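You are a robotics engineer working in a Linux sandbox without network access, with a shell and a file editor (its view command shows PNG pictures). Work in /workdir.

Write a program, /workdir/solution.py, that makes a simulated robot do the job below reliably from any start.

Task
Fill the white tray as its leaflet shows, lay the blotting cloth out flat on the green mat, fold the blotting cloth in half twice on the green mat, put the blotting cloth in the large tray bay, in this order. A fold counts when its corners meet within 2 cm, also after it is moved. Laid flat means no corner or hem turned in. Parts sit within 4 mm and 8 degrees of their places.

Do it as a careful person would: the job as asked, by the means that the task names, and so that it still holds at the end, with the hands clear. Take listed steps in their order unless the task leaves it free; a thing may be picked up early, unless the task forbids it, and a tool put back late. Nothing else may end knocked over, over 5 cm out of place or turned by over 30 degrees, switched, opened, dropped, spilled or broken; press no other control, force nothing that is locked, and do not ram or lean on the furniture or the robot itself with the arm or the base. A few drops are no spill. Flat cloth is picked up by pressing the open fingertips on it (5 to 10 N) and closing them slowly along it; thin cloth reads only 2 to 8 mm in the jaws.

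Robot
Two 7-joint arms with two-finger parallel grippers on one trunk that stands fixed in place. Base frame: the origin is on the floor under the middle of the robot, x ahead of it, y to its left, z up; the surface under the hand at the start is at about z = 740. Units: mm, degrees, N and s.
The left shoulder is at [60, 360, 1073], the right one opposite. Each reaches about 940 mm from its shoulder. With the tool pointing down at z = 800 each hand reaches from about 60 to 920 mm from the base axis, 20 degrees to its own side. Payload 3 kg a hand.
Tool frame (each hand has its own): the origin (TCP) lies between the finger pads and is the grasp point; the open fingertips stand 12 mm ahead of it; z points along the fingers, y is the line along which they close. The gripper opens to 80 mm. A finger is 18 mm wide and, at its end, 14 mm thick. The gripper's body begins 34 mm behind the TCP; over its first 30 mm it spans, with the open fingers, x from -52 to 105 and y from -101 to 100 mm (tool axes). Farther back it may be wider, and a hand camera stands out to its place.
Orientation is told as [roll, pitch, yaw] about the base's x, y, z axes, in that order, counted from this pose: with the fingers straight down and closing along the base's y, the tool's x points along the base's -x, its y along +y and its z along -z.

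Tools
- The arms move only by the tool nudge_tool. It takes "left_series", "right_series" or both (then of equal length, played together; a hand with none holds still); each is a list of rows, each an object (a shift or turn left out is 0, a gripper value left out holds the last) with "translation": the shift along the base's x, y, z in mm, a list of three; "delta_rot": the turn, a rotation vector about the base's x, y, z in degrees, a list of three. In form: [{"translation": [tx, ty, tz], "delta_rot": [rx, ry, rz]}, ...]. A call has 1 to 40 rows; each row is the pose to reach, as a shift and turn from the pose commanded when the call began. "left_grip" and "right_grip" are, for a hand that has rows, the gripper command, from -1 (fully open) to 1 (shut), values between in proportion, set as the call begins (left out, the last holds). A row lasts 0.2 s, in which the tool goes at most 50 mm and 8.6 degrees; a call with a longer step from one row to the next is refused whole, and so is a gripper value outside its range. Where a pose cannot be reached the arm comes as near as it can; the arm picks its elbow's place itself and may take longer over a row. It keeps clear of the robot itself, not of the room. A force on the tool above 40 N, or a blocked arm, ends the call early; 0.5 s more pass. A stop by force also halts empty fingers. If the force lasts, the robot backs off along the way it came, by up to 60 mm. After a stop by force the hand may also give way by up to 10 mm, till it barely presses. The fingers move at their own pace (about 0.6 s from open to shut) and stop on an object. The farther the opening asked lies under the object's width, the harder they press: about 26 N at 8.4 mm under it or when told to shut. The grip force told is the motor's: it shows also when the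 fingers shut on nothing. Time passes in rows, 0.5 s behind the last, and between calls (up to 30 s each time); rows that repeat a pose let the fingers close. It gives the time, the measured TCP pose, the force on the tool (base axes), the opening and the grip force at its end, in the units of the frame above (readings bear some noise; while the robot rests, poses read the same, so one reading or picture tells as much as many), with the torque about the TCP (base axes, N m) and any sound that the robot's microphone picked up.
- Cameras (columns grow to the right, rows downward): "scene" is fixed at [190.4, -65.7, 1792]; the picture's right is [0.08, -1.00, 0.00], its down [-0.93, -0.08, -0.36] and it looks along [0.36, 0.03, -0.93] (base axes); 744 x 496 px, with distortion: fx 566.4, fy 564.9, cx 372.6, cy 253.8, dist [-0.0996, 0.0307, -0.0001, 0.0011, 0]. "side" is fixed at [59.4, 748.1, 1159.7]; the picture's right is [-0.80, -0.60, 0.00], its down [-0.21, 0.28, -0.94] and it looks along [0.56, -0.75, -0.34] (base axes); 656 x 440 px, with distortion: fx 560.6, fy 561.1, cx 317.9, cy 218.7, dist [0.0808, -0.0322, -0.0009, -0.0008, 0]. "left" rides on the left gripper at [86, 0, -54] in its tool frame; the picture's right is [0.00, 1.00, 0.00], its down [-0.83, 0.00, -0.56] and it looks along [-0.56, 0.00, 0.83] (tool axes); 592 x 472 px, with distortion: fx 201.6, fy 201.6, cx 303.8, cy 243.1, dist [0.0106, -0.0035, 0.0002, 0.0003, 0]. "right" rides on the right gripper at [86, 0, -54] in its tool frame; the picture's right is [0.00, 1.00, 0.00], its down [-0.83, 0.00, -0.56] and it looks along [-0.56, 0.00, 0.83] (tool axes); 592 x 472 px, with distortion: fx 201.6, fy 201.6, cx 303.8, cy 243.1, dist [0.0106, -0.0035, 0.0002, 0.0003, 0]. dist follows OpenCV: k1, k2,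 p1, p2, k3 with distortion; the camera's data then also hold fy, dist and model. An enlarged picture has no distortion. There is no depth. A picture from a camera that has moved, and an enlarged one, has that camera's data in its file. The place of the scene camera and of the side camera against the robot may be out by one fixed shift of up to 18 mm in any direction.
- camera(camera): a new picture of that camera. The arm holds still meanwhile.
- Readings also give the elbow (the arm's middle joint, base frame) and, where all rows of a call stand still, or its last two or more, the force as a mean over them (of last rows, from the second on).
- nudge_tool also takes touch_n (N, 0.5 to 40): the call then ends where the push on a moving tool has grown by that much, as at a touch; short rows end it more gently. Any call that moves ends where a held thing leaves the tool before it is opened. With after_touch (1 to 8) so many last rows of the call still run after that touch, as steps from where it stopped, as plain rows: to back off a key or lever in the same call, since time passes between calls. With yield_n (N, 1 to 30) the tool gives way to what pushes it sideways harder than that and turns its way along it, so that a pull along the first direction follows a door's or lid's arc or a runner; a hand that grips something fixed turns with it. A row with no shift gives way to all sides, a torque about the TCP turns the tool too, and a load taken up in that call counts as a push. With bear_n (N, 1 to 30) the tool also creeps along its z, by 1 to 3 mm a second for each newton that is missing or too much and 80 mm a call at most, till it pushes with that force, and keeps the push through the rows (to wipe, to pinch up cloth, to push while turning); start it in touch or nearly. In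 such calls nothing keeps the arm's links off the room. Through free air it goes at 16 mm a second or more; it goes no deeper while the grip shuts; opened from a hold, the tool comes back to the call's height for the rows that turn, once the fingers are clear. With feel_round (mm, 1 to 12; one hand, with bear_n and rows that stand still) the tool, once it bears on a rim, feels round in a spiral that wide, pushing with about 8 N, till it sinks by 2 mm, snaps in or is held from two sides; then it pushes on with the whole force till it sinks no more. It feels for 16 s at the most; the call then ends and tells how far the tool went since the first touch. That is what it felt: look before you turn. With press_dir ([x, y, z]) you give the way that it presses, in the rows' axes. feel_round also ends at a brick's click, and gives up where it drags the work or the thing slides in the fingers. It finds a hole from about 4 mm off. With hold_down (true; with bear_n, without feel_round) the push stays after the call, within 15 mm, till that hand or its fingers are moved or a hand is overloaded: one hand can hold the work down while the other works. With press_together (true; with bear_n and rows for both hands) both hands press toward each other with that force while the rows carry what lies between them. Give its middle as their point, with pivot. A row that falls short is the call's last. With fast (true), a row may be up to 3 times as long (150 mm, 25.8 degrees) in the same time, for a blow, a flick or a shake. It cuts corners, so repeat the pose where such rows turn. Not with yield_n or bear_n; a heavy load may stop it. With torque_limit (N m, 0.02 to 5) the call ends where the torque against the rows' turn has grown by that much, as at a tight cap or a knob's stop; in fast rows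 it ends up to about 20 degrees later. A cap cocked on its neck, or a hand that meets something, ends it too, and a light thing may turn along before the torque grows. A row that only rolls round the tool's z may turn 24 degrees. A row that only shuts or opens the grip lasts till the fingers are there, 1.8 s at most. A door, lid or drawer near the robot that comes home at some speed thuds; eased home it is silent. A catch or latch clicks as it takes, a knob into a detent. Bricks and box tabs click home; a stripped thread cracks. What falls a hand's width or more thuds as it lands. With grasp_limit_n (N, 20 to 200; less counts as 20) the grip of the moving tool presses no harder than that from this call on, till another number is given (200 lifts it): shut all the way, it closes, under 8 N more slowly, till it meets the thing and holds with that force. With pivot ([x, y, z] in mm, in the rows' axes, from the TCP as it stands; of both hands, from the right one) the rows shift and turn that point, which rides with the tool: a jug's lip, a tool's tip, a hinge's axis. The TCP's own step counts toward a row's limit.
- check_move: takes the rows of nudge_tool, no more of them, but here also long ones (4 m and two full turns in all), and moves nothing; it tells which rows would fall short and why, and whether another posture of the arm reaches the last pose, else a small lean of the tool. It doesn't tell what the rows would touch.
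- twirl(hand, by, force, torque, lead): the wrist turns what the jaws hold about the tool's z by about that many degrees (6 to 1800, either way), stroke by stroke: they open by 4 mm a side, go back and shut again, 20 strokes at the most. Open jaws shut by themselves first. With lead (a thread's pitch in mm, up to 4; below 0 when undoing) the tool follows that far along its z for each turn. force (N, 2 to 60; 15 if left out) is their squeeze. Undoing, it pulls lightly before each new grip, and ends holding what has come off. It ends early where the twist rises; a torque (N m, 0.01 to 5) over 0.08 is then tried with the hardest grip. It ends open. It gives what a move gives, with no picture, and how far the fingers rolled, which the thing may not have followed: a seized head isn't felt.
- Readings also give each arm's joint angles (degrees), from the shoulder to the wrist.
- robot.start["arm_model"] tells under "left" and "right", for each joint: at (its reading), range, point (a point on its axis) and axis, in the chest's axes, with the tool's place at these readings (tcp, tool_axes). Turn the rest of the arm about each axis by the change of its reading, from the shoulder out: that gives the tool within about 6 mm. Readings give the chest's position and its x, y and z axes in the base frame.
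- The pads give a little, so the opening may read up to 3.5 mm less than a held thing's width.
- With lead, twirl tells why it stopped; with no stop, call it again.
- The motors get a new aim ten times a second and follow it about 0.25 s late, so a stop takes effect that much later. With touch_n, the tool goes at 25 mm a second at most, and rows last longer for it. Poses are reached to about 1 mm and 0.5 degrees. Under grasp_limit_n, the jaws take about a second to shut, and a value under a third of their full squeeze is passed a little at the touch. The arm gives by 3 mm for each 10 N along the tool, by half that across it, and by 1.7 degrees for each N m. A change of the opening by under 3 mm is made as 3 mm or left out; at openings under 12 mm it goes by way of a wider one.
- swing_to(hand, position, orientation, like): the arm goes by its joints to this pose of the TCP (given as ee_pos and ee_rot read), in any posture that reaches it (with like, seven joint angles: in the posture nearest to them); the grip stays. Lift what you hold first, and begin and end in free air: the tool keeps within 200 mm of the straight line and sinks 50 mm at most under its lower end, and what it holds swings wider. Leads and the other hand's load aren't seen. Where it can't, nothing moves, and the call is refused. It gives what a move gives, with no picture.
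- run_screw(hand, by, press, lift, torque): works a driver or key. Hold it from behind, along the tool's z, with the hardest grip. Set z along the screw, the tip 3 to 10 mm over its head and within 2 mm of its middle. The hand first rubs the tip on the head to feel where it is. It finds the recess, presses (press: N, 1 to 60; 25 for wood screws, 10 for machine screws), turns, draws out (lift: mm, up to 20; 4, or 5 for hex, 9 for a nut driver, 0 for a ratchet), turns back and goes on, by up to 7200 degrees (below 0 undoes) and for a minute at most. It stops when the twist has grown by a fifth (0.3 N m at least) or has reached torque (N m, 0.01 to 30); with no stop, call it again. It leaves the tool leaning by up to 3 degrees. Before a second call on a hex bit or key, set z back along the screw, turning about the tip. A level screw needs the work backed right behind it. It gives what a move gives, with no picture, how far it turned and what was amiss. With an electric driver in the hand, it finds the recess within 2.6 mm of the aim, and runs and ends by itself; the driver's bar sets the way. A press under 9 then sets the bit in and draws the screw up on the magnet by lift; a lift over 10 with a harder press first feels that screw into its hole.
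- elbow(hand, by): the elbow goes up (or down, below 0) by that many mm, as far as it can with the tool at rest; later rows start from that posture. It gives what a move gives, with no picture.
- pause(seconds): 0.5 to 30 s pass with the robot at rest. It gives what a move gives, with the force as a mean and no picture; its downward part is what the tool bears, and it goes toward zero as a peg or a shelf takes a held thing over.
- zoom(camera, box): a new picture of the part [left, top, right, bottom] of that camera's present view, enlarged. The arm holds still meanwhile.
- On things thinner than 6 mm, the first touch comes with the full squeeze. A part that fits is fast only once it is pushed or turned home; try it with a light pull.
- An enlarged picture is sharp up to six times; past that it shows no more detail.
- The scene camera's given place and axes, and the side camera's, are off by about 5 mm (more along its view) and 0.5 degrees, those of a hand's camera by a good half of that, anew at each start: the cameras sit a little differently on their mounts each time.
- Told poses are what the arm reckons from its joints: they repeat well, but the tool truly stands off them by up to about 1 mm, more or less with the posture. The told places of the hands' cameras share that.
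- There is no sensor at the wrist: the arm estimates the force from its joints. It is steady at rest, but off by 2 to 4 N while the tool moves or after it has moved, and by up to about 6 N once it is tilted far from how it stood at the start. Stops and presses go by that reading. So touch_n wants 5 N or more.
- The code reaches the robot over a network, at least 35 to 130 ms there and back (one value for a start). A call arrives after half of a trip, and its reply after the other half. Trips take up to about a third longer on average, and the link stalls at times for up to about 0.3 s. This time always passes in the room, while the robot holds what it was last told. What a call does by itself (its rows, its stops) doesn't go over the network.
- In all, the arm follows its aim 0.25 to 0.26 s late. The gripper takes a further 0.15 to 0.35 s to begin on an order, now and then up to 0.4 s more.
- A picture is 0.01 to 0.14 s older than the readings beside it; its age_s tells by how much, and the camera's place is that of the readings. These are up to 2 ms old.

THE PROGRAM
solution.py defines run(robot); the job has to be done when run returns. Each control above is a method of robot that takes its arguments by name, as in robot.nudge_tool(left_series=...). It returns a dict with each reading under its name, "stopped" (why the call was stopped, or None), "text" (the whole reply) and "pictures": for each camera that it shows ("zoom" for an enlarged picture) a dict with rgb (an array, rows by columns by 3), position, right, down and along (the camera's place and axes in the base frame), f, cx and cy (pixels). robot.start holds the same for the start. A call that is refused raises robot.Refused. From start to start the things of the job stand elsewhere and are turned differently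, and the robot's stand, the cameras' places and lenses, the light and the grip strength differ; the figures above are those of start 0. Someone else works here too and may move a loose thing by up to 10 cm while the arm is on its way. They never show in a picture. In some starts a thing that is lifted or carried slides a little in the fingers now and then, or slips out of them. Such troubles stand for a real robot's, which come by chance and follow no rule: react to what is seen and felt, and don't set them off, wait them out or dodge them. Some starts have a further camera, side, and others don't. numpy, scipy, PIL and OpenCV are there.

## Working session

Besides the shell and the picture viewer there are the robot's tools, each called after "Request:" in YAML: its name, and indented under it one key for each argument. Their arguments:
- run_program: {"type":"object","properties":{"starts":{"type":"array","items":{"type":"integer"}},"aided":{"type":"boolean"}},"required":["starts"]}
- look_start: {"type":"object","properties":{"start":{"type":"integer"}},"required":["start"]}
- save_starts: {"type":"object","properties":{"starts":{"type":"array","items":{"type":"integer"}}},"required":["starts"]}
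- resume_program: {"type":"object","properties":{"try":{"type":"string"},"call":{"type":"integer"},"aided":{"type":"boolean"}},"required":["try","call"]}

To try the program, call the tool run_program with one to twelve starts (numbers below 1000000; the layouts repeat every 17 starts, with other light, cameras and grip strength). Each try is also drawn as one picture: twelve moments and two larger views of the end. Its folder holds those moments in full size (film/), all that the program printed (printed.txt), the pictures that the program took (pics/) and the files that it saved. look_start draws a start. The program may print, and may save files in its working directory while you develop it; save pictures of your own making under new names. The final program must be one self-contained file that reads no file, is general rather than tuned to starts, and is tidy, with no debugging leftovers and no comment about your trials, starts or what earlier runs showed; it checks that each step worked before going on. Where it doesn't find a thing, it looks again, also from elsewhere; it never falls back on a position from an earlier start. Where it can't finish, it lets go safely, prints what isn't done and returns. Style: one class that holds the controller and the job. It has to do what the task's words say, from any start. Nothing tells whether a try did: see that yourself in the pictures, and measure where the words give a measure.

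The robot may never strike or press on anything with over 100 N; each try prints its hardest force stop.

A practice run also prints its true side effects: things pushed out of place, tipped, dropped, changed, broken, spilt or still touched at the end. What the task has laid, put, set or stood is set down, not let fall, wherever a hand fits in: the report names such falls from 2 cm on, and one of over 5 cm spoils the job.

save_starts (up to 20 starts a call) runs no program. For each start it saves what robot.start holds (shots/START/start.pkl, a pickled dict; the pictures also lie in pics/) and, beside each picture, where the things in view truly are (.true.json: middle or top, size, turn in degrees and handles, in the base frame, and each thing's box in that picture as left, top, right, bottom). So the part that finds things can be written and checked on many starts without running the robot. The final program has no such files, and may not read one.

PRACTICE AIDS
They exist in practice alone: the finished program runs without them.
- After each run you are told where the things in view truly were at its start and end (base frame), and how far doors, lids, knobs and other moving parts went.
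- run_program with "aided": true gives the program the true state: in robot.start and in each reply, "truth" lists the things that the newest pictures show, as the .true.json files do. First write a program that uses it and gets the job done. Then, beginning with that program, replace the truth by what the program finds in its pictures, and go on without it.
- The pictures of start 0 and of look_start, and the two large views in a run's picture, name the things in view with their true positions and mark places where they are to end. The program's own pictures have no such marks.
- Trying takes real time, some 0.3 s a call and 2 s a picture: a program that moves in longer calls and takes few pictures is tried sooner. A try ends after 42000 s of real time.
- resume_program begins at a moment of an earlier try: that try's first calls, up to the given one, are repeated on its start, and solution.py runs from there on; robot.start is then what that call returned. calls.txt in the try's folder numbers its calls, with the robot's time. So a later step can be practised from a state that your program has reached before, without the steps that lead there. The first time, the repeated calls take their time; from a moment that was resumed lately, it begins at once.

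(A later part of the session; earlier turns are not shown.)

```bash
cd /workdir && cat dev/p0_head.py dev/p1_shapes.py dev/p2_motion.py
```

```text
"""Fill the build-up tray, lay the blotting cloth flat, fold it twice and put it in the tray."""
from contextlib import suppress
from functools import partial
from itertools import product

import cv2
import numpy as np
from scipy.optimize import least_squares
from scipy.spatial.transform import Rotation

# Units: mm, degrees, N. A pose is a pair (position, rotation matrix) in the base frame.
HANDS = ("left", "right")
UP = np.array([0.0, 0.0, 1.0])
DOWN = np.diag([-1.0, 1.0, -1.0])   # tool axes with the fingers straight down
BENCH = 740.0                       # height of the bench top
TIP = 12.3                          # fingertips ahead of the TCP

# Arm: wrist centre behind and beside the TCP, its reach, and the middle of the hand's roll range.
WRIST_BACK, WRIST_SIDE, WRIST_REACH = 207.0, 88.0, 712.0
ROLL_MIDDLE = {"left": -45.0, "right": 45.0}
ROLL_SPAN = 150.0
PARK = {"left": (290.0, 600.0, 1060.0), "right": (290.0, -660.0, 1060.0)}

# Cloth: its side, the jaws' opening for a pinch, and how far from a side edge the pinch is made.
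CLOTH, PINCH, PINCH_SIDE = 270.0, 38.0, 14.0
HEM = 5.0                           # cloth left outside the jaws when an edge is pinched
END_PINCH = 46.0                    # opening for taking two layers at a strip's end
END_SHARE = 0.62                    # where that is done, from the strip's open edge to its crease
CORNER_DEPTH = 24.0                 # how far from its open corner the folded cloth is taken
CLOTH_STEPS = ["lay the cloth out flat", "fold it once", "fold it a second time", "put it in the bay"]


class Unfinished(Exception):
    """A step could not be done."""


def other(hand):
    return HANDS[hand == "left"]


def unit(v):
    v = np.asarray(v, float)
    return v / np.linalg.norm(v)


def norm(v):
    return float(np.linalg.norm(v))


def turn(vector):
    """Rotation matrix of a rotation vector in degrees."""
    return Rotation.from_rotvec(np.radians(vector)).as_matrix()


def turn_vector(rot):
    return np.degrees(Rotation.from_matrix(rot).as_rotvec())


def wrap(angle, period=360.0):
    return (angle + period / 2) % period - period / 2


def heading(v):
    return float(np.degrees(np.arctan2(v[1], v[0])))


def toward(angle):
    return np.array([np.cos(np.radians(angle)), np.sin(np.radians(angle)), 0.0])


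def at_height(point, z):
    return np.array([point[0], point[1], z], float)


def ease(t):
    return t * t * (3 - 2 * t)


def tool_rot(yaw, lean=(0.0, 0.0)):
    """Tool axes for a yaw and a lean (degrees by which the fingers point toward +x and +y)."""
    return turn([lean[1], -lean[0], 0.0]) @ turn(UP * yaw) @ DOWN


def yaw_and_lean(rot):
    """Inverse of tool_rot."""
    z = rot[:, 2]
    side = max(np.hypot(z[0], z[1]), 1e-9)
    lean = z[:2] / side * np.degrees(np.arctan2(side, -z[2]))
    return heading(-(turn([lean[1], -lean[0], 0.0]).T @ rot)[:, 0]), lean

def placed(x, y, yaw, z=BENCH):
    """The pose of a thing that stands level."""
    return np.array([x, y, z], float), turn(UP * yaw)


def carry(pose, points):
    """Points of a thing's own frame, in the base frame."""
    return np.asarray(points, float) @ pose[1].T + pose[0]


def local(pose, points):
    return (np.asarray(points, float) - pose[0]) @ pose[1]


def chain(a, b):
    """Pose b, given in the frame of pose a, in the base frame."""
    return carry(a, b[0]), a[1] @ b[1]


def inverse(pose):
    return -pose[0] @ pose[1], pose[1].T


def line(a, b, step=4.0):
    """Points along a line, each followed by the line's direction."""
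    a, b = np.array(a, float), np.array(b, float)
    count = max(2, int(round(norm(b - a) / step)) + 1)
    return np.c_[np.linspace(a, b, count), np.tile(unit(b - a), (count, 1))]


def rectangle(length, width, z, centre=(0.0, 0.0), step=4.0, trim=0.0):
    """A level rectangle, run round anticlockwise."""
    corners = np.array([[-1, -1, 0], [1, -1, 0], [1, 1, 0], [-1, 1, 0]]) * [length / 2, width / 2, 0]
    corners = corners + [*centre, z]
    sides = zip(corners, np.roll(corners, -1, axis=0))
    return np.vstack([line(a + trim * unit(b - a), b - trim * unit(b - a), step) for a, b in sides])


def circle(radius, z, centre=(0.0, 0.0), count=40):
    angle = np.arange(count) * 2 * np.pi / count
    c, s = np.cos(angle), np.sin(angle)
    return np.c_[centre[0] + radius * c, centre[1] + radius * s, 0 * c + z, -s, c, 0 * c]


def hull_points(*outlines):
    return np.vstack(outlines)[:, :3]


# The things in their own frames (origin in the middle of the underside).
TRAY_SIZE, TRAY_FLOOR, TRAY_WALL = (204.0, 310.0), 4.0, 13.7
POCKET, RING, BAY, BAY_SIZE = (-40.0, -84.0), (58.0, -84.0), (0.0, 54.0), (196.0, 194.0)
PLACES = {"plate": (*POCKET, TRAY_FLOOR), "cup": (*RING, TRAY_FLOOR), "brush": (0.0, -134.5, 22.8)}
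MAT_SIZE = (390.0, 400.0)
WORK_MIDDLE, WORK_HALF = (90.0, 250.0, 0.0), (320.0, 480.0)   # the bench's working area, from the mat
LEAFLET_SLOPE = 0.565
SOLIDS = {
    "tray": hull_points(
        rectangle(204, 310, TRAY_WALL), rectangle(196, 302, TRAY_WALL),
        rectangle(196, 4, TRAY_WALL, (0, -45)), rectangle(98, 68, 8.5, POCKET), circle(30, 10.5, RING),
        *(rectangle(8, 25, z, (u, -134.5)) for u in (-60, 35) for z in (15, 25))),
    "plate": hull_points(*(rectangle(85, 55, z) for z in (1, 8, 15)), rectangle(55, 28, 15)),
    "cup": hull_points(*(circle(22.5 + z / 20, z) for z in (1, 10, 20, 30, 40, 50)), circle(12, 50)),
    "rest": hull_points(rectangle(115, 32, 7),
                        *(rectangle(10, 30, z, (u, 0)) for u in (-47, 47) for z in (15, 25))),
    "brush": hull_points(*(line((-85, y, z), (85, y, z)) for y, z in ((-4, 0), (4, 0), (0, 4), (0, -4)))),
    "leaflet": hull_points(*(line((z * LEAFLET_SLOPE, -210, z), (z * LEAFLET_SLOPE, 210, z), 8)
                             for z in range(0, 265, 8))),
}


# For each part: its width in the jaws, their opening to take it, and their opening to let it go.
JAWS = {"plate": (55, 70, 63), "cup": (49, 72, 62), "brush": (8, 20, 14)}


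def beyond_tray(tray, points):
    """How far points lie outside the outline of a tray at that pose."""
    return np.linalg.norm((np.abs(local(tray, points)[..., :2]) - np.divide(TRAY_SIZE, 2)).clip(0), axis=-1)


def gripper_boxes(opening):
    """The gripper as boxes (low corner, high corner) in its tool frame, for y >= 0; fingers first."""
    half = opening / 2
    return np.array([
        [[-9, half, -8], [9, half + 14.5, TIP]],
        [[-10, half, -24], [10, half + 21, -8]],
        [[-11, half, -36], [11, half + 26, -24]],
        [[-15, 0, -43], [15, 98, -35]],
        [[-20, 0, -113], [20, 103, -43]],
        [[-56, 0, -86], [-20, 20, -46]],
        [[20, 0, -90], [110, 14, -50]],
        [[-50, 0, -260], [50, 50, -113]]], float)


def clearance(pose, opening, points):
    """Least distance between the gripper and the points; negative where they reach into it."""
    near = local(pose, points)
    near = near[(np.abs(near[:, :2]) < 150).all(axis=1)]
    if not len(near):
        return 40.0
    near[:, 1] = np.abs(near[:, 1])
    boxes = gripper_boxes(opening)
    gaps = np.maximum(boxes[:, None, 0] - near, near - boxes[:, None, 1])
    inside = gaps.max(axis=2)
    return min(40.0, float(np.where(inside < 0, inside, np.linalg.norm(gaps.clip(0), axis=2)).min()))


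def lowest(pose, opening):
    """Heights of the fingers' lowest point and of the body's."""
    boxes, up = gripper_boxes(opening), pose[1][2].copy()
    up[1] = -abs(up[1])
    heights = pose[0][2] + np.minimum(boxes[:, 0] * up, boxes[:, 1] * up).sum(axis=1)
    return heights[0], heights[2:].min()



    # ---------------------------------------------------------------- moving the arms

    def pose(self, hand):
        """The measured pose of a hand."""
        rot = Rotation.from_euler("xyz", self.state[hand + "_ee_rot"], degrees=True).as_matrix()
        return np.array(self.state[hand + "_ee_pos"], float), rot @ DOWN

    def width(self, hand):
        return float(self.state[hand + "_width"])

    def roll(self, hand, point, yaw):
        """How far a yaw lies from the middle of the wrist's range at that point."""
        return wrap(yaw - heading(point - self.shoulder[hand]) - ROLL_MIDDLE[hand])

    def spare_reach(self, hand, pose):
        """How much farther the arm could stretch at that pose."""
        z = pose[1][:, 2]
        arm = pose[0] - WRIST_BACK * z - self.shoulder[hand]
        along = arm @ z
        return WRIST_REACH - np.hypot(along, norm(arm - along * z) - WRIST_SIDE)

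    def reaches(self, hand, pose):
        return (self.spare_reach(hand, pose) > 0
                and abs(self.roll(hand, pose[0], yaw_and_lean(pose[1])[0])) < ROLL_SPAN)

    def leaned(self, hand, point, yaw, lean=(0.0, 0.0), spare=4.0):
        """The pose at that point, leaning outward by no more than the arm's reach demands."""
        out = unit((point - self.shoulder[hand])[:2])
        for extra in np.arange(0.0, 45.0, 0.5):
            pose = point, tool_rot(yaw, np.asarray(lean) + extra * out)
            if self.spare_reach(hand, pose) > spare:
                break
        return pose

    def between(self, hand, a, b, shares):
        """Poses from a to b, the wrist rolling the way that its range allows."""
        (yaw_a, lean_a), (yaw_b, lean_b) = yaw_and_lean(a[1]), yaw_and_lean(b[1])
        swing = heading(b[0] - self.shoulder[hand]) - heading(a[0] - self.shoulder[hand])
        by = self.roll(hand, b[0], yaw_b) - self.roll(hand, a[0], yaw_a) + swing
        if abs(wrap(by)) < 15:
            by = wrap(by)
        return [(a[0] + s * (b[0] - a[0]), tool_rot(yaw_a + s * by, lean_a + s * (lean_b - lean_a)))
                for s in shares]

    def row_count(self, hand, a, b, step):
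        probe = [a] + self.between(hand, a, b, np.arange(1, 9) / 8)
        angle = sum(norm(turn_vector(q[1] @ p[1].T)) for p, q in zip(probe, probe[1:]))
        return int(max(1, np.ceil(norm(b[0] - a[0]) / step), np.ceil(angle / 7.8)))

    def route(self, hand, goals, step):
        """Rows that lead from the commanded pose through the goals."""
        path = [self.aim[hand]]
        for goal in goals:
            count = self.row_count(hand, path[-1], goal, step)
            path += self.between(hand, path[-1], goal, np.arange(1, count + 1) / count)
        return path[1:]

    def rows(self, hand, path):
        point, rot = self.aim[hand]
        return [{"translation": (p - point).tolist(), "delta_rot": turn_vector(r @ rot.T).tolist()}
                for p, r in path]

    def play(self, paths, opening=None, **options):
        """Run the hands through their paths together. Returns False if they did not get to the end."""
        count = max(len(path) for path in paths.values())
        paths = {h: [self.aim[h]] + path + path[-1:] * (count - len(path)) for h, path in paths.items()}
        fine = {h: [] for h in paths}
        for i in range(count):
            pieces = max(self.row_count(h, p[i], p[i + 1], 49.0) for h, p in paths.items())
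            for h, p in paths.items():
                fine[h] += self.between(h, p[i], p[i + 1], np.arange(1, pieces + 1) / pieces)
        if opening is not None:
            options.update({h + "_grip": float(np.clip(1 - opening / 40, -1, 1)) for h in paths})
        total = len(next(iter(fine.values())))
        size = int(np.ceil(total / np.ceil(total / 40)))
        for first in range(0, total, size):
            part = {h: path[first:first + size] for h, path in fine.items()}
            series = {h + "_series": self.rows(h, path) for h, path in part.items()}
            self.state = self.robot.nudge_tool(**series, **options)
            stopped = self.state["stopped"] is not None
            stopped |= any(norm(self.pose(h)[0] - path[-1][0]) > 14 for h, path in part.items())
            stopped |= "out of reach" in self.state["text"]
            for h, path in part.items():
                self.aim[h] = self.pose(h) if stopped else path[-1]
            if stopped:
                return False
        return True

    def move(self, goals, step=45.0, **options):
        """Move hands straight to a pose, or through a list of poses."""
        paths = {h: self.route(h, g if isinstance(g, list) else [g], step) for h, g in goals.items()}
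        return self.play(paths, **options)

    def shift(self, hands, by, step=45.0, **options):
        return self.move({h: (self.aim[h][0] + by, self.aim[h][1]) for h in hands}, step, **options)

    def grip(self, hands, opening, rows=1):
        """Open the jaws to a width, or shut them (0), standing still."""
        self.play({h: [self.aim[h]] * rows for h in hands}, opening, grasp_limit_n=40)

    def travel(self, goals, height=BENCH + 170, **options):
        """Go up, across and down to the goals."""
        routes = {}
        for hand, goal in goals.items():
            point, rot = self.aim[hand]
            routes[hand] = [goal]
            if goal[0][2] < height:
                routes[hand].insert(0, (at_height(goal[0], height), goal[1]))
            if point[2] < height:
                routes[hand].insert(0, (at_height(point, height), rot))
        return self.move(routes, 48.0, **options)

    def park(self, hands=HANDS):
        """Take hands out of the scene camera's view of the bench."""
        goals = {}
        for hand in hands:
            point = np.array(PARK[hand])
            if norm(self.aim[hand][0] - point) > 20:
                yaw = heading(point - self.shoulder[hand]) + ROLL_MIDDLE[hand]
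                now = self.roll(hand, self.aim[hand][0], yaw_and_lean(self.aim[hand][1])[0])
                goals[hand] = point, tool_rot(yaw + np.clip(now, -70, 70))
        if goals and not self.travel(goals):
            for hand, goal in goals.items():
                self.raise_elbows([hand])
                self.travel({hand: goal})
        for hand in hands:
            self.untwist(hand)

    def untwist(self, hand):
        """Swing an arm whose shoulder has twisted back to its plain posture, the tool ending where it is."""
        point, rot = self.pose(hand)
        if abs(self.state[hand + "_joint angles"][2]) > 25 and point[2] > BENCH + 250:
            sign, bearing = (-1 if hand == "left" else 1), heading(point - self.shoulder[hand])
            roll = self.roll(hand, point, yaw_and_lean(rot)[0]) + ROLL_MIDDLE[hand]
            with suppress(self.robot.Refused):
                self.state = self.robot.swing_to(
                    hand=hand, position=self.state[hand + "_ee_pos"], orientation=self.state[hand + "_ee_rot"],
                    like=[sign * bearing, -35, 0, 155, 0, 60, -sign * roll])
                self.aim[hand] = self.pose(hand)

    def raise_elbows(self, hands=HANDS):
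        """Bring elbows that have drifted sideways back up, the tools at rest."""
        for hand in hands:
            point, rot = self.pose(hand)
            side = unit(np.cross(UP, point - WRIST_BACK * rot[:, 2] - self.shoulder[hand]))
            if abs((self.state[hand + "_elbow"] - self.shoulder[hand]) @ side) > 110:
                self.state = self.robot.elbow(hand=hand, by=300)
```

```bash
cd /workdir && cat dev/p4_look.py dev/p7_main.py dev/t_all.py dev/t_log.py dev/mk.sh dev/emb.py
```

```text
    # ---------------------------------------------------------------- looking

    def view(self, camera, picture):
        """A picture with its camera's place, corrected as far as that is known."""
        rgb = picture["rgb"].astype(np.float32)
        view = corrected({
            "camera": camera, "rgb": rgb, "white": self.white.get(camera, np.full(3, rgb.mean())),
            "hidden": np.zeros(rgb.shape[:2], bool), "shades": {},
            "told": (np.array(picture["position"]), np.c_[picture["right"], picture["down"], picture["along"]]),
            "mount": self.pose(camera)[1] if camera in HANDS else np.eye(3),
            "lens": np.zeros(5) if picture.get("dist") is None else picture["dist"],
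            "focal": np.array([picture["f"], picture.get("fy") or picture["f"]]),
            "centre": np.array([picture["cx"], picture["cy"]])}, self.errors[camera])
        if camera not in HANDS:
            return view
        boxes, pose = gripper_boxes(self.width(camera)), self.pose(camera)
        finger = np.array([corner for box in boxes[:3] for corner in product(*box.T)])
        view["hidden"][int(project(view, carry(pose, boxes[3, 1] * [1, 0, 1]))[1]):] = True
        return hiding(view, [carry(pose, finger * [1, side, 1]) for side in (1, -1)])

    def look(self, camera):
        return self.view(camera, self.robot.camera(camera=camera)["pictures"][camera])

    def zoom(self, middle, half, tiles=1):
        """Enlarged scene pictures that together show the bench within half of the middle."""
        scene = self.view("scene", self.overview)
        size = np.array(scene["rgb"].shape[1::-1])
        corners = project(scene, at_height(middle, BENCH) + rectangle(*np.multiply(half, [2, 2]), 10, step=50)[:, :3])
        low, high = corners.min(axis=0).clip(0, size - 40), corners.max(axis=0).clip(40, size)
        views, part = [], (high - low) / tiles
        for place in product(range(tiles), repeat=2):
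            box = np.r_[(low + part * place - 4).clip(0), (low + part * place + part + 4).clip(0, size)]
            reply = self.robot.zoom(camera="scene", box=box.astype(int).tolist())
            views.append(self.view("scene", reply["pictures"]["zoom"]))
        return views

    def look_from(self, hand, point, yaw=0.0):
        """A picture from a hand whose fingertips stand at that point."""
        self.park([other(hand)])
        self.travel({hand: self.tips(hand, point, yaw)}, opening=80)
        return self.look(hand)

    def look_at(self, point):
        hand = "left" if point[1] > -20 else "right"
        return self.look_from(hand, at_height(point, BENCH + 170) - [60, 0, 0])

    def calibrate(self):
        """Find mat and tray, and from views of both work out how each camera sits and tints."""
        for aside in (290, 170, 420, 290):
            self.park()
            self.errors = {camera: np.zeros(6) for camera in self.errors}
            self.overview = self.robot.camera(camera="scene")["pictures"]["scene"]
            scene = [self.view("scene", self.overview)]
            told = search(scene, "mat", np.array([550, -200, BENCH]), (280, 550), range(-4, 5))[1]
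            told = fit(scene, "mat", told, (12, 6, 3, 2), leeway=(20, 0, 0))[0]
            middle, views = np.array([np.clip(told[0] - 20, 450, 560), told[1], BENCH]), []
            for hand, y, yaws in (("left", aside + 20, (0, -90, -170)), ("right", 130, (0, 90, 170))):
                views += [self.look_from(hand, middle + [0, y, 228], yaw) for yaw in yaws]
            self.park()
            mat = fit(views[3:], "mat", search(views[3:4], "mat", at_height(told, BENCH), 50, range(-2, 3))[1])
            self.errors["scene"][:3] = mat[0] - told
            beside = mat[0] + [-20, aside, 0]
            views += self.zoom(mat[0], 240) + self.zoom(beside, 250)
            errors, poses = fit_cameras(views, {"mat": mat}, self.errors)
            chosen = views[0], views[3], views[-1]
            poses["tray"] = max((search([corrected(view, errors[view["camera"]])], "tray", beside, 160, range(0, 360, 2))
                                 for view in chosen), key=lambda found: found[0])[1]
            errors, poses = fit_cameras(views, poses, errors)
            chosen = [corrected(view, errors[view["camera"]]) for view in chosen]
            if all(agreement([view], "tray", poses["tray"]) > 0.68 for view in chosen):
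                floor = carry(poses["tray"], rectangle(100, 100, TRAY_FLOOR, BAY)[:, :3])
                for view in chosen:
                    colours = sample(view["rgb"], project(view, floor)[None])[0]
                    self.white[view["camera"]] = np.nanmedian(colours, axis=0) * BENCH_TO_TRAY
                self.errors, self.things, self.tray_home = errors, poses, poses["tray"]
                return
        raise Unfinished("the mat and the tray were not found")

    def may_lie(self, thing, points):
        """Where a thing is to be sought: the leaflet behind the tray, all else in front of the leaflet."""
        ahead = local(self.things["mat"], points)
        if thing == "tray":
            return ahead[..., 0] < 250
        if thing == "leaflet":
            return (ahead[..., 0] > 170) & (ahead[..., 1] > 250) & (beyond_tray(self.things["tray"], points) > 15)
        return local(self.things["leaflet"], points)[..., 0] < 10

    def sightings(self, thing):
        """Ever wider looks for a thing, each giving its pose or None."""
        known, allowed = self.things.get(thing), partial(self.may_lie, thing)
        level = [0, 0, 8 * (thing == "brush")]
        if known is not None:
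            yield find(self.scene, thing, known[0], 25, heading(known[1][:, 0]))
        if thing != "cup":
            yield find(self.scene, thing, carry(self.things["mat"], WORK_MIDDLE) + level, WORK_HALF, allowed=allowed)
        if known is not None:
            yield find([self.look_at(known[0])], thing, known[0], 25)
        for spot in carry(self.things["mat"], [[170, 570, 0], [170, 330, 0], [0, 500, 0], [50, 100, 0]]):
            yield find([self.look_at(spot)], thing, spot + level, 200, allowed=allowed)

    def survey(self, *names):
        """Take new pictures of the bench and find these things anew."""
        self.park()
        self.scene = self.zoom(carry(self.things["mat"], WORK_MIDDLE), WORK_HALF, tiles=2)
        for thing in names:
            pose = next((pose for pose in self.sightings(thing) if pose is not None), None)
            if pose is None:
                raise Unfinished(f"the {thing} was not found")
            self.remember(thing, pose)

    def remember(self, thing, pose):
        """Note a thing's pose; what has been put in the tray goes with it."""
        tray = self.things["tray"]
        if thing == "tray":
            if norm(pose[0] - tray[0]) > 15:
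                self.tray_home = pose
            for part in self.filled:
                self.things[part] = chain(pose, chain(inverse(tray), self.things[part]))
        if thing in ("tray", "plate", "cup"):
            raised = thing != "tray" and beyond_tray(tray, pose[0]) == 0
            pose = placed(*pose[0][:2], heading(pose[1][:, 0]), BENCH + TRAY_FLOOR * raised)
        self.things[thing] = pose

    def still_there(self, view, thing):
        """Take a thing's pose from a hand's view; False if it is not where it was thought to be."""
        before = self.things[thing]
        if thing == "tray":
            cloth = cv2.dilate((shade(view, "teal") > 0.35).astype(np.uint8), np.ones((3, 3), np.uint8))
            view = hiding(view, [carry(self.things[part], SOLIDS[part]) for part in ("plate", "cup")])
            view["hidden"] |= cloth > 0
        pose = fit([view], thing, before, leeway=(0.3 * (thing == "tray"), 0, 0))
        if thing in ("plate", "cup") and agreement([view], thing, pose) < 0.62:
            pose = fit([view], thing, pose, (8, 5, 2.5, 1.5), leeway=(4, 6, 6) if thing == "plate" else (3, 0, 0))
        if agreement([view], thing, pose) < 0.42:
            pose = find([view], thing, before[0], 125, heading(before[1][:, 0]), partial(self.may_lie, thing))
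            if pose is None:
                raise Unfinished(f"the {thing} was lost from sight")
        self.remember(thing, pose)
        return norm((pose[0] - before[0])[:2]) < 7

    def measure_brush(self):
        """The brush may rest on other things: views from two sides give its height and slope."""
        pose = self.things["brush"]
        hand = "left" if pose[0][1] > -20 else "right"
        side = 1 if hand == "left" else -1
        foot = at_height(carry(pose, [-25, 0, 0]), BENCH)
        aside = 140 * side * (side * pose[1][0, 0] * pose[1][1, 0] > 0.2)
        views = [self.look_from(hand, foot + [-60, aside, 100]), self.look_from(hand, foot + [-15, 0, 140], -90 * side)]
        for reaches in ((14, 8, 4, 2), (4, 2, 1.5)):
            pose = tip_first(views, fit(views + self.scene, "brush", pose, reaches, leeway=(12, 0, 6)))
        if min(agreement([view], "brush", pose) for view in views) < 0.4:
            raise Unfinished("the brush was lost from sight")
        self.things["brush"] = pose

    def see_cloth(self, middle=None):
        """The cloth's outline, sought near the middle if one is given and else on the whole bench."""
        self.park()
        outline = None if middle is None else cloth_outline(self.zoom(middle, 210), middle, 260)
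        if outline is None or np.abs(outline - middle).max() > 200:
            self.survey("tray")
            middle = carry(self.things["mat"], WORK_MIDDLE)
            outline = cloth_outline(self.scene, middle, WORK_HALF)
        for spot in carry(self.things["mat"], [[0, 550, 0], [0, 0, 0], [0, 280, 0]]):
            if outline is None:
                outline = cloth_outline([self.look_at(spot)], spot, 260)
        if outline is None:
            raise Unfinished("the cloth was not found")
        self.cloth = outline
        return outline

    def corners(self, outline):
        """An outline's corners: near left, near right, far right, far left."""
        ways = np.array([[-1, 1, 0], [-1, -1, 0], [1, -1, 0], [1, 1, 0]]) @ self.things["mat"][1].T
        return [outline[np.argmax(outline @ way)] + way * 0.7 for way in ways]

    def edge_point(self, point, outward):
        """Where a finger's width of the cloth ends, going outward along a line through the point."""
        offsets = self.cloth - point
        return point + outward * (offsets[np.abs(offsets @ np.cross(UP, outward)) < 10] @ outward).max()

    def check_cloth(self, hand):
        """Make sure with a hand's camera that the cloth's edges near that hand are where they were."""
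        view, outline = self.look(hand), self.cloth + UP
        inward = np.cross(UP, np.roll(outline, -8, axis=0) - np.roll(outline, 8, axis=0))
        inward /= np.linalg.norm(inward, axis=1, keepdims=True) + 1e-9
        inside, outside = (sample(shade(view, "teal"), project(view, outline + k * inward)[None])[0] for k in (6, -6))
        seen = np.isfinite(inside - outside) & (np.linalg.norm((outline - view["place"])[:, :2], axis=1) < 100)
        share = ((inside - outside)[seen] > 0.15).mean() if seen.any() else 1.0
        if share < 0.75: print('cloth share', round(share, 2))
        if share < 0.5:
            raise Unfinished("the cloth has been moved")

    # ---------------------------------------------------------------- the job

    def __init__(self, robot):
        self.robot, self.state = robot, robot.start
        self.aim = {hand: self.pose(hand) for hand in HANDS}
        self.shoulder = {"left": np.array([60.0, 360.0, 1073.0]), "right": np.array([60.0, -360.0, 1073.0])}
        self.errors = {camera: np.zeros(6) for camera in ("scene", *HANDS)}
        self.white, self.things, self.scene, self.filled = {}, {}, [], []
        self.overview, self.tray_home, self.cloth, self.rest_shifted = None, None, None, False
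        self.at_cloth, self.stage = [], 0
        self.troubles = (Unfinished, robot.Refused)

    def let_go(self):
        """Set down on the mat what cloth the hands still hold, and take them away."""
        self.aim = {hand: self.pose(hand) for hand in HANDS}
        hands = [hand for hand in self.at_cloth if 0.8 < self.width(hand) < 20]
        self.at_cloth = []
        if hands:
            middle = np.mean([self.aim[hand][0] for hand in hands], axis=0)
            if middle[2] > BENCH + 80:
                self.shift(hands, at_height(self.cloth_place(), middle[2]) - middle - [60, 0, 0], 15)
            height = middle[2] - BENCH - TIP - 12
            self.shift(hands, [height / 2, 0, -height], 10)
            self.grip(hands, 50, 3)
        self.park()

    def attempt(self, step, *arguments):
        """Try a step; where it goes wrong, say so and let go."""
        try:
            return step(*arguments)
        except self.troubles as trouble:
            print(f"Trying again: {trouble}.")
            self.let_go()
            return None

    def cloth_stage(self):
        """What the cloth's outline shows: 1 flat, 2 folded once, 3 folded twice, 4 in the bay, 0 none of these."""
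        corners = np.array(self.corners(self.cloth))
        sides = np.linalg.norm(corners - np.roll(corners, -1, axis=0), axis=1)
        if (np.abs(local(self.things["tray"], self.cloth)[:, :2] - BAY) < np.divide(BAY_SIZE, 2) + 5).all():
            return 4
        if (np.abs(local(self.things["mat"], self.cloth)[:, :2]) > np.divide(MAT_SIZE, 2) + 5).any():
            return 0
        if area(self.cloth) > 0.975 * CLOTH ** 2 and all(corner_angle(self.cloth, c) < 125 for c in corners):
            return 1
        if (np.abs(sides - [CLOTH, CLOTH / 2] * 2) < 16).all():
            return 2
        return 3 if (np.abs(sides - CLOTH / 2) < 24).all() else 0

    def cloth_edge(self):
        """The corners to lift the cloth by: those of its right edge, or of its far one once it is on the mat."""
        _, near_right, far_right, far_left = self.corners(self.cloth)
        return (near_right, far_right) if local(self.things["mat"], near_right)[1] > 60 else (far_right, far_left)

    def spread_cloth(self):
        if self.make_room():
            self.see_cloth()
        self.lay_out(*self.cloth_edge())

    def stow_cloth(self):
        """Lay the cloth out, fold it twice and put it away, choosing each step by how the cloth lies."""
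        steps = self.spread_cloth, self.fold_across, self.fold_over, self.put_away
        self.see_cloth()
        for _ in range(12):
            self.attempt(steps[self.stage])
            self.see_cloth(carry(self.things["tray"], [*BAY, 0]) if self.stage == 3 else self.cloth_place())
            seen = self.cloth_stage()
            self.stage = seen if seen <= self.stage + 1 else 0
            if self.stage == len(steps):
                return
        raise Unfinished("the cloth did not lie as it should")

    def run(self):
        try:
            self.calibrate()
            self.fill_tray()
            self.stow_cloth()
            self.fill_tray()
        except self.troubles as trouble:
            with suppress(*self.troubles):
                self.let_go()
            left = [f"put the {part} in the tray" for part in PLACES if part not in self.filled]
            print(f"Stopped: {trouble}. Not done: {', '.join(left + CLOTH_STEPS[self.stage:])}.")
        else:
            print("Done: the tray is filled and the folded cloth lies in its large bay.")
    def rep(self,tag):
        import pickle
        t=self.tr().get('blotting cloth'); K=np.array(self.corners(self.cloth))
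        I=lambda a:str(np.round(a).astype(int).tolist()).replace(' ','')
        self.kept=getattr(self,'kept',[])+[(tag,self.cloth,t)]; pickle.dump((self.kept,self.things,self.errors,self.white),open('kept.pkl','wb')); pickle.dump({k:getattr(self,k) for k in ('things','errors','white','overview','tray_home','filled')},open('job.pkl','wb'))
        seen=I([norm(K[i]-K[(i+1)%4]) for i in range(4)])
        if t is None: return print('S',tag,seen)
        C=np.array(t['own_corners'],float); D=np.linalg.norm(C[:,None]-C,axis=2)
        if self.stage==0:
            print('S',tag,t['lies_open'],round(area(self.cloth)/270**2,3),I([corner_angle(self.cloth,c) for c in K]),'z',t['top_z'])
            self.order=[int(np.argmin(np.linalg.norm(C-K[i],axis=1))) for i in (2,1,0,3)]
        elif self.stage==1:
            C=C[self.order]; print('S',tag,I(C[1]-C[0]),I(C[2]-C[3]),seen)
        else:
            C=C[self.order]; print('S',tag,'GAP',round(D.max()),I(C[1:]-C[0]),seen,t['top_z'])
    def stage_log(self):
        s=self._cs(); self.rep(s); return s
    def play(self,paths,opening=None,**o):
        r=self._play(paths,opening,**o)
        if not r and 'touch_n' not in o:
            import inspect
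            print('STOP',[f.function for f in inspect.stack()[1:5] if f.function not in('move','shift','w')],str(self.state['stopped'])[:40],self.state['time_s'])
        return r
    def run(self):
        import traceback
        self.log_parts()
        self._cs=self.cloth_stage; self.cloth_stage=self.stage_log
        try: self._run()
        except Exception as e: print(traceback.format_exc()[-500:])
        self.end_parts()
    NM={'tray':'build-up tray','plate':'welled mixing plate','cup':'rinsing cup','brush':'build-up brush','rest':'wooden brush rest','cloth':'blotting cloth'}
    def tr(self):
        return {t['name']:t for t in self.robot.camera(camera='scene').get('truth',[])}
    def wrap_log(self,name,f):
        g=getattr(self,name)
        def w(*a,**k):
            r=g(*a,**k); m=f(r,*a,**k)
            if m: print(m)
            return r
        setattr(self,name,w)
    def log_parts(self):
        np.set_printoptions(suppress=True,precision=1)
        def err(t):
            T=self.tr().get(self.NM[t]); p=self.things[t]
            return None if T is None else (local(p,T['centre'])-[0,0,{'plate':7.5,'cup':25}.get(t,0)]).round(1).tolist()
        self.wrap_log('measure_brush',lambda r:(e:=err('brush')) and norm(e)>1.3 and f"mb {e}")
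        self.wrap_log('rake',lambda r,t,*a:f"rake {t} {r}")
        self.wrap_log('plan',lambda r,t,p:f"plan {t} none" if r is None else t=='brush' and f"plan {r[0][0]} s{-(r[2][0]-[0,0,8])@r[2][1][:,0]:.0f} lean{yaw_and_lean(r[1][1])[1].round().tolist()}")
        def off(r,t):
            p=chain(inverse(self.things['tray']),self.things[t])[0]-PLACES[t]
            return (1.5<norm(p[:2])<30) and f"off {t} {p.round(1).tolist()} err {err(t)}"
        self.wrap_log('misplaced',off)
    def end_parts(self):
        T=self.tr(); tr=T['build-up tray']; tr=placed(*tr['centre'][:2],tr['yaw'])
        print('END',[(local(tr,T[self.NM[k]]['centre'])-PLACES[k]-[0,0,{'plate':7.5,'cup':25}.get(k,0)]).round().astype(int).tolist() for k in PLACES if self.NM[k] in T],self.state['time_s'])
    def rep(self,tag):
        """truth of the cloth after see_cloth"""
        import pickle
        t=self.tr().get('blotting cloth'); C=np.array(t['own_corners'],float); D=np.linalg.norm(C[:,None]-C,axis=2); K=np.array(self.corners(self.cloth))
        self.kept=getattr(self,'kept',[])+[(tag,self.cloth,t)]; pickle.dump((self.kept,self.things,self.errors,self.white),open('kept.pkl','wb')); pickle.dump({k:getattr(self,k) for k in ('things','errors','white','overview','tray_home','filled')},open('job.pkl','wb'))
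        I=lambda a:str(np.round(a).astype(int).tolist()).replace(' ','')
        seen=I([norm(K[i]-K[i-1]) for i in range(4)])
        if tag=='flat': print(tag,t['lies_open'],seen,round(area(self.cloth)/270**2,3),'z',t['top_z'])
        elif tag=='strip': print(tag,I(C[0]-C[3]) if D[0,3]<D[0,1] else I(C[0]-C[1]),I(C[1]-C[2]) if D[0,3]<D[0,1] else I(C[3]-C[2]),seen)
        else: print(tag,round(D.max()),I(C-[*C.mean(0)[:2],BENCH]),seen,t['top_z'])
#!/bin/bash
# mk.sh [test file]: build solution.py; the test file is appended inside the class (overrides)
cd /workdir/dev
{ cat p0_head.py p1_shapes.py p3_vision.py; echo 'class Job:'; cat p2_motion.py p4_look.py p6_parts.py p5_cloth.py p7_main.py; [ -n "$1" ] && { echo '    _run, _play = run, play'; cat t_log.py t_emb.py; for f in "$@"; do cat ../$f; done; }; printf '\n\ndef run(robot):\n    Job(robot).run()\n'; } > ../solution.py
cd ..; python3 -m py_compile solution.py && wc -l solution.py
import sys,pickle,base64,zlib
S=[]
for run in sys.argv[1:]:
    d=pickle.load(open(f'/workdir/runs/{run}/job.pkl','rb')); d['key']=list(d.pop('overview')['position']); S.append(d)
open('/workdir/dev/t_emb.py','w').write(f'''    def restore(self):
        import pickle,base64,zlib
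        S=pickle.loads(zlib.decompress(base64.b64decode({base64.b64encode(zlib.compress(pickle.dumps(S)))!r})))
        self.overview=self.robot.camera(camera='scene')['pictures']['scene']
        self.__dict__.update(min(S,key=lambda d:norm(np.subtract(d['key'],self.overview['position']))))
''')
```

```bash
cd /workdir && cat dev/p6_parts.py
```

```text
    # ---------------------------------------------------------------- planning grasps

    def obstacles(self, *but):
        return np.vstack([carry(pose, SOLIDS[name]) for name, pose in self.things.items()
                          if name in SOLIDS and name not in but])

    @staticmethod
    def room(pose, opening, points):
        """The gripper's clearance at a pose and on its way down to it."""
        gaps = [clearance((pose[0] + UP * rise, pose[1]), opening, points) for rise in (0, 20)]
        return min(gaps + [lowest(pose, opening)[1] - BENCH - 12])

    def strain(self, hand, pose):
        """What it costs the arm to hold a pose; infinite where it can't."""
        if not self.reaches(hand, pose):
            return np.inf
        yaw, lean = yaw_and_lean(pose[1])
        return (0.1 * norm(lean) + 0.05 * max(0, abs(self.roll(hand, pose[0], yaw)) - 90)
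                + 0.1 * max(0, 15 - self.spare_reach(hand, pose)))

    def grasps(self, thing):
        """Ways to take a part, each as its cost, the gripper's pose and the part's pose in the gripper."""
        pose = self.things[thing]
        offsets, spins, rolls = {
            "plate": ((0, -10, 10, -18, 18), (0, 180), (0,)),
            "cup": ((0,), range(0, 360, 15), (0,)),
            "brush": (range(-50, 41, 10), (0, 180), (0, -4, 4, -8, 8, -12, 12, -18, 18))}[thing]
        for offset, spin, pitch, roll in product(offsets, spins, (0, -8, 8, -16, 16, -24, 24), rolls):
            yaw = heading(pose[1][:, 0]) + spin
            rot = tool_rot(yaw, (pitch * toward(yaw) + roll * toward(yaw + 90))[:2])
            if thing == "brush":
                tcp = carry(pose, [offset, 0, 0]) - (TIP - 7) * rot[:, 2]
                shallow = max(0.0, BENCH - 0.7 - lowest((tcp, rot), 12)[0])
                tcp, axis = tcp - shallow * rot[:, 2], pose[1][:, 0]
                across = unit(np.cross(axis, rot[:, 2]))
                part = pose[0], np.c_[axis, across, np.cross(axis, across)]
                cost = 0.004 * (offset - 5) ** 2 + 0.2 * abs(roll) + 2 * shallow if shallow < 4 else np.inf
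            else:
                point = carry(pose, [offset, 0, 8.5 if thing == "plate" else 24])
                tcp = point - TIP * rot[:, 2]
                tcp = tcp + UP * (point[2] - lowest((tcp, rot), 0)[0])
                part = pose if thing == "plate" else placed(*pose[0][:2], yaw, pose[0][2])
                cost = 0.2 * abs(offset)
            if cost < np.inf:
                yield cost + 0.1 * abs(pitch), (tcp, rot), chain(inverse((tcp, rot)), part)

    def places(self, thing):
        """The poses in which a part sits in the tray as the leaflet shows."""
        spins = {"plate": (0, 180), "cup": range(0, 360, 15), "brush": (0,)}[thing]
        return [chain(self.things["tray"], (np.array(PLACES[thing]), turn(UP * spin))) for spin in spins]

    def spare_places(self, thing):
        """Free spots on the mat, to put a part down for a while."""
        spots = carry(self.things["mat"], list(product((-80, 0, 80), (80, 20, -40, -100), [4.5 * (thing == "brush")])))
        free = [spot for spot in spots if np.linalg.norm((self.obstacles(thing) - spot)[:, :2], axis=1).min() > 110]
        return [(spot, turn(UP * yaw)) for spot in free[:4] for yaw in range(0, 360, 45)]

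    def plan(self, thing, places):
        """The best hand, gripper pose, hold and place (by its number) to move a part; None if there is none."""
        points, picks, best = self.obstacles(thing), [], (np.inf, None)
        for cost, pose, held in self.grasps(thing):
            costs = {hand: cost + self.strain(hand, pose) for hand in HANDS}
            if min(costs.values()) == np.inf:
                continue
            gap = min(self.room(pose, JAWS[thing][1], points), clearance(pose, JAWS[thing][0], points))
            if gap > 0.5:
                picks += [(costs[hand] + max(0, 6 - gap), hand, pose, held) for hand in HANDS]
        for cost, hand, pose, held in sorted(picks, key=lambda pick: pick[0]):
            for number, place in enumerate(places):
                end = chain(place, inverse(held))
                total = cost + self.strain(hand, end) + 0.004 * norm(turn_vector(end[1] @ pose[1].T))
                if total < best[0] and (gap := self.room((end[0] + UP * 3, end[1]), JAWS[thing][2], points)) > 0.5:
                    total += max(0, 3 - gap)
                    best = min(best, (total, (hand, pose, held, number)), key=lambda option: option[0])
        return best[1]

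    # ---------------------------------------------------------------- moving parts

    def hover(self, hand, thing, pose, opening, height):
        """Stand over a pose at a thing and look; returns the pose set right by what the hand sees."""
        fixed = chain(inverse(self.things[thing]), pose)
        self.park([other(hand)])
        self.travel({hand: (at_height(pose[0], BENCH + height), pose[1])}, opening=opening)
        if not self.still_there(self.look(hand), thing):
            raise Unfinished(f"the {thing} has been moved")
        return pose if thing == "brush" else chain(self.things[thing], fixed)

    def lower(self, hand, pose):
        """Go down to a pose, gently at the end; returns how far short of it something stopped the hand."""
        if self.move({hand: [(at_height(pose[0], self.aim[hand][0][2]), pose[1]), (pose[0] + UP * 14, pose[1])]}, 14):
            self.move({hand: pose}, 4, touch_n=7)
        return self.pose(hand)[0][2] - pose[0][2]

    def holds(self, hand, thing):
        return -5 < self.width(hand) - JAWS[thing][0] < 3.5

    def carry_part(self, hand, thing, held, goal):
        """Carry a part to a pose of the gripper, as low as the things in the way allow."""
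        start, points = self.aim[hand], self.obstacles(thing)
        low, high = SOLIDS[thing].min(axis=0) - 10, SOLIDS[thing].max(axis=0) + [10, 10, 100]
        shares = np.linspace(0, 1, 17)
        for rise, late in product((0, 15, 35, 60, 110), (1, 2.5)):
            ends = [(at_height(point, max(start[0][2], goal[0][2]) + rise), rot) for point, rot in (start, goal)]
            path = [(a[0], b[1]) for a, b in zip(self.between(hand, *ends, ease(shares)),
                                                 self.between(hand, *ends, ease(shares) ** late))]
            inside = (local(chain(pose, held), points) for pose in path[3:])
            if (all(clearance(pose, JAWS[thing][0], points) > 8 for pose in path[3:])
                    and not any(((low < near) & (near < high)).all(axis=1).any() for near in inside)):
                break
        short = norm(goal[0] - start[0]) < 10 and norm(turn_vector(goal[1] @ start[1].T)) < 5
        if not self.move({hand: goal if short else path + [goal]}, 30) or not self.holds(hand, thing):
            raise Unfinished(f"the {thing} left the fingers")

    def line_up(self, hand, thing, held, places, number):
        """Lift a part and bring it over its place; returns the gripper's pose for setting it down."""
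        self.shift([hand], UP * 32, 8)
        for height in (30, 30, 110, 30, 110, 30):
            goal = chain(places(thing)[number], inverse(held))
            self.carry_part(hand, thing, held, (goal[0] + UP * height, goal[1]))
            self.things[thing] = chain(self.pose(hand), held)
            with suppress(Unfinished):
                if places != self.places or self.still_there(self.look(hand), "tray") and height == 30:
                    return chain(places(thing)[number], inverse(held))
        raise Unfinished("the tray was lost from sight")

    def move_part(self, thing, places):
        """Take a part and set it down at one of its places. Returns False if no grasp can do that."""
        plan = self.plan(thing, places(thing))
        if plan is None:
            return False
        hand, pose, held, number = plan
        pose = self.hover(hand, thing, pose, JAWS[thing][1], 85 if thing == "cup" else 60)
        if self.lower(hand, pose) > 3:
            raise Unfinished(f"something lies in the way to the {thing}")
        self.grip([hand], 0)
        try:
            if not self.holds(hand, thing):
                raise Unfinished(f"the {thing} was not caught")
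            pose = self.line_up(hand, thing, held, places, number)
        finally:
            self.grip([hand], 0)
            if self.holds(hand, thing):
                self.lower(hand, (pose[0] + UP * (thing == "plate"), pose[1]))
            self.things[thing] = chain(pose, held)
            self.grip([hand], max(JAWS[thing][2], self.width(hand) + 6), 3)
            self.shift([hand], UP * 45, 12)
        return True

    def rake(self, thing, pull, spots, opening):
        """Draw a thing along, the fingertips behind it at the best of the spots (point, distance, cost)."""
        points, others, options = self.obstacles(), self.obstacles(thing, "leaflet"), []
        for (spot, distance, cost), hand, pitch, gap in product(spots, HANDS, range(0, 25, 4), (11, 13, 16, 20)):
            rot = tool_rot(heading(-pull), -pull[:2] * pitch)
            tcp = spot - pull * gap - TIP * rot[:, 2]
            pose = tcp + UP * (spot[2] - lowest((tcp, rot), opening)[0]), rot
            by = pull * (gap - 9 + max(12, distance))
            room = min(self.room(pose, opening, points), clearance((pose[0] + by, rot), opening, others))
            if room > 0.3:
                options.append((cost + self.strain(hand, pose) + 2 * max(0, 4 - room), hand, pose, by))
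        cost, hand, pose, by = min(options, key=lambda option: option[0], default=(np.inf,) * 4)
        if cost == np.inf:
            return False
        if self.lower(hand, self.hover(hand, thing, pose, opening, 60)) > 3:
            raise Unfinished(f"the fingers did not get behind the {thing}")
        self.shift([hand], by, 4)
        self.shift([hand], -pull * 3 + UP * 45, 12)
        return True

    def shift_rest(self):
        """Draw the brush rest a little toward the robot, once only. Returns whether it did."""
        if self.rest_shifted:
            return False
        rest = self.things["rest"]
        pull = rest[1][:, 1] * -np.sign(rest[1][:, 1] @ self.things["leaflet"][1][:, 0])
        self.rest_shifted = self.rake("rest", pull, [(rest[0] - pull * 15 + UP * 12, 38, 0)], 80)
        return self.rest_shifted

    def draw_out(self, thing):
        """Make room for the gripper's body between a part and the leaflet. Returns False if that can't be done."""
        pose, leaflet = self.things[thing], self.things["leaflet"]
        pull = -leaflet[1][:, 0]
        if thing != "brush":
            behind = pose[0] - pull * ((pose[0] - carry(pose, SOLIDS[thing])) @ pull).max()
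            return self.rake(thing, pull, [(behind + UP * 8, 84 + local(leaflet, pose[0])[0], 0)], 30)
        others, spots, least = local(leaflet, self.obstacles("brush", "leaflet")), [], np.inf
        for s in range(-50, 51, 5):
            spot = carry(pose, [s, 0, 0])
            swept = line((s - 14 if s > 0 else -85, 0, 0), (85 if s > 0 else s + 14, 0, 0))[:, :3]
            ahead, beside, _ = (local(leaflet, carry(pose, swept))[:, None] - others).T
            free = ahead[(np.abs(beside) < 6) & (ahead > 0)].min(initial=200) - 26
            wanted = 74 + local(leaflet, spot)[0]
            least = min(least, wanted - free)
            spots.append((spot - pull * 4.5 - UP * min(6.0, spot[2] - BENCH - 1.5), min(wanted, free),
                          0.03 * abs(s) + 0.3 * max(0, wanted - free)))
        return least > 18 and self.shift_rest() or self.rake("brush", pull, spots, 0) or self.shift_rest()

    def brush_over_plate(self):
        """Heights over the bench of those points of the brush that lie within the plate's outline."""
        brush = local(self.things["plate"], carry(self.things["brush"], SOLIDS["brush"]))
        return brush[(np.abs(brush[:, :2]) < [42, 27]).all(axis=1), 2]

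    def misplaced(self, thing):
        """Whether a part, as last seen, is off its place in the tray."""
        point, rot = chain(inverse(self.things["tray"]), self.things[thing])
        angle = {"plate": wrap(heading(rot[:, 0]), 180), "cup": 0, "brush": heading(rot[:, 0])}[thing]
        return norm((point - PLACES[thing])[:2]) > 2.8 or abs(angle) > 5

    def fetch(self, thing):
        """One step toward getting a part into the tray."""
        if thing == "plate" and len(self.brush_over_plate()):
            self.measure_brush()
            if (self.brush_over_plate() > 16).any():
                if self.move_part("brush", self.spare_places) or self.draw_out("brush"):
                    return
                raise Unfinished("no way to take the brush off the plate was found")
        if thing == "brush":
            self.measure_brush()
        on_mat = (np.abs(local(self.things["mat"], self.things[thing][0])[:2]) < 130).all()
        if not (self.move_part(thing, self.places) or not on_mat and self.move_part(thing, self.spare_places)
                or self.draw_out(thing)):
            raise Unfinished(f"no way to take the {thing} was found")

    def make_room(self):
        """Slide the tray a little where it leaves too little room for the work; True if it did."""
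        tray, home, mat = self.things["tray"], self.tray_home, self.things["mat"]
        loose = np.vstack([self.obstacles("tray", *self.filled), self.cloth])[::3]
        rim, cup = rectangle(*TRAY_SIZE, 0, step=400)[:, :3], SOLIDS["cup"] + PLACES["cup"]
        pinches = self.line_grasp(*self.cloth_edge(), PINCH / 2 + HEM).values()

        def cost(pose):
            free = local(mat, carry(pose, rim))[:, 1].min() + MAT_SIZE[1] / 2
            gap = beyond_tray(pose, loose).min()
            room = min(clearance(pinch, PINCH, carry(pose, cup)) for pinch in pinches)
            shift, spin = norm(pose[0] - tray[0]), norm(turn_vector(pose[1] @ tray[1].T))
            return (max(0, 318 - free) + 2 * max(0, 18 - gap) + 4 * max(0, 7 - room)
                    + 0.1 * shift + 0.3 * spin + 5 * (shift + spin > 0))

        goals = [(home[0] + [dx, dy, 0], turn(UP * spin) @ home[1]) for dx in (0, -12, -24, 12)
                 for dy in range(-44, 45, 4) for spin in range(-20, 21, 5) if np.hypot(dx, dy) < 45]
        goal, options = min([tray] + goals, key=cost), []
        if goal is tray:
            return False
        for (u, v, yaw), spin, hand in product(((0, 153, 0), (100, 60, 90), (-100, 60, 90)), (0, 180), HANDS):
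            hold = np.array([u, v, TIP + 6.5]), tool_rot(yaw + spin)
            start, end = chain(tray, hold), chain(goal, hold)
            options.append((self.strain(hand, start) + self.strain(hand, end) - 0.05 * norm(end[0] - start[0])
                            + max(0, 5 - self.room(start, 24, self.obstacles("tray"))), hand, hold))
        _, hand, hold = min(options, key=lambda option: option[0])
        if self.lower(hand, self.hover(hand, "tray", chain(tray, hold), 24, 70)) > 3:
            raise Unfinished("the fingers did not get over the tray's wall")
        self.grip([hand], 0)
        self.move({hand: chain(goal, hold)}, 6)
        self.grip([hand], 24, 3)
        self.shift([hand], UP * 45, 15)
        self.remember("tray", goal)
        self.tray_home = home
        return True

    def fill_tray(self):
        """Bring each part to its place, looking at the bench again after every move."""
        self.filled = []
        self.survey("tray", "leaflet", "rest", *PLACES)
        for thing in PLACES:
            for _ in range(12):
                if not self.misplaced(thing):
                    break
                self.attempt(self.fetch, thing)
                self.survey("tray", "leaflet", "rest", *(part for part in PLACES if part not in self.filled))
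            else:
                raise Unfinished(f"the {thing} is not in its place")
            self.filled.append(thing)
```

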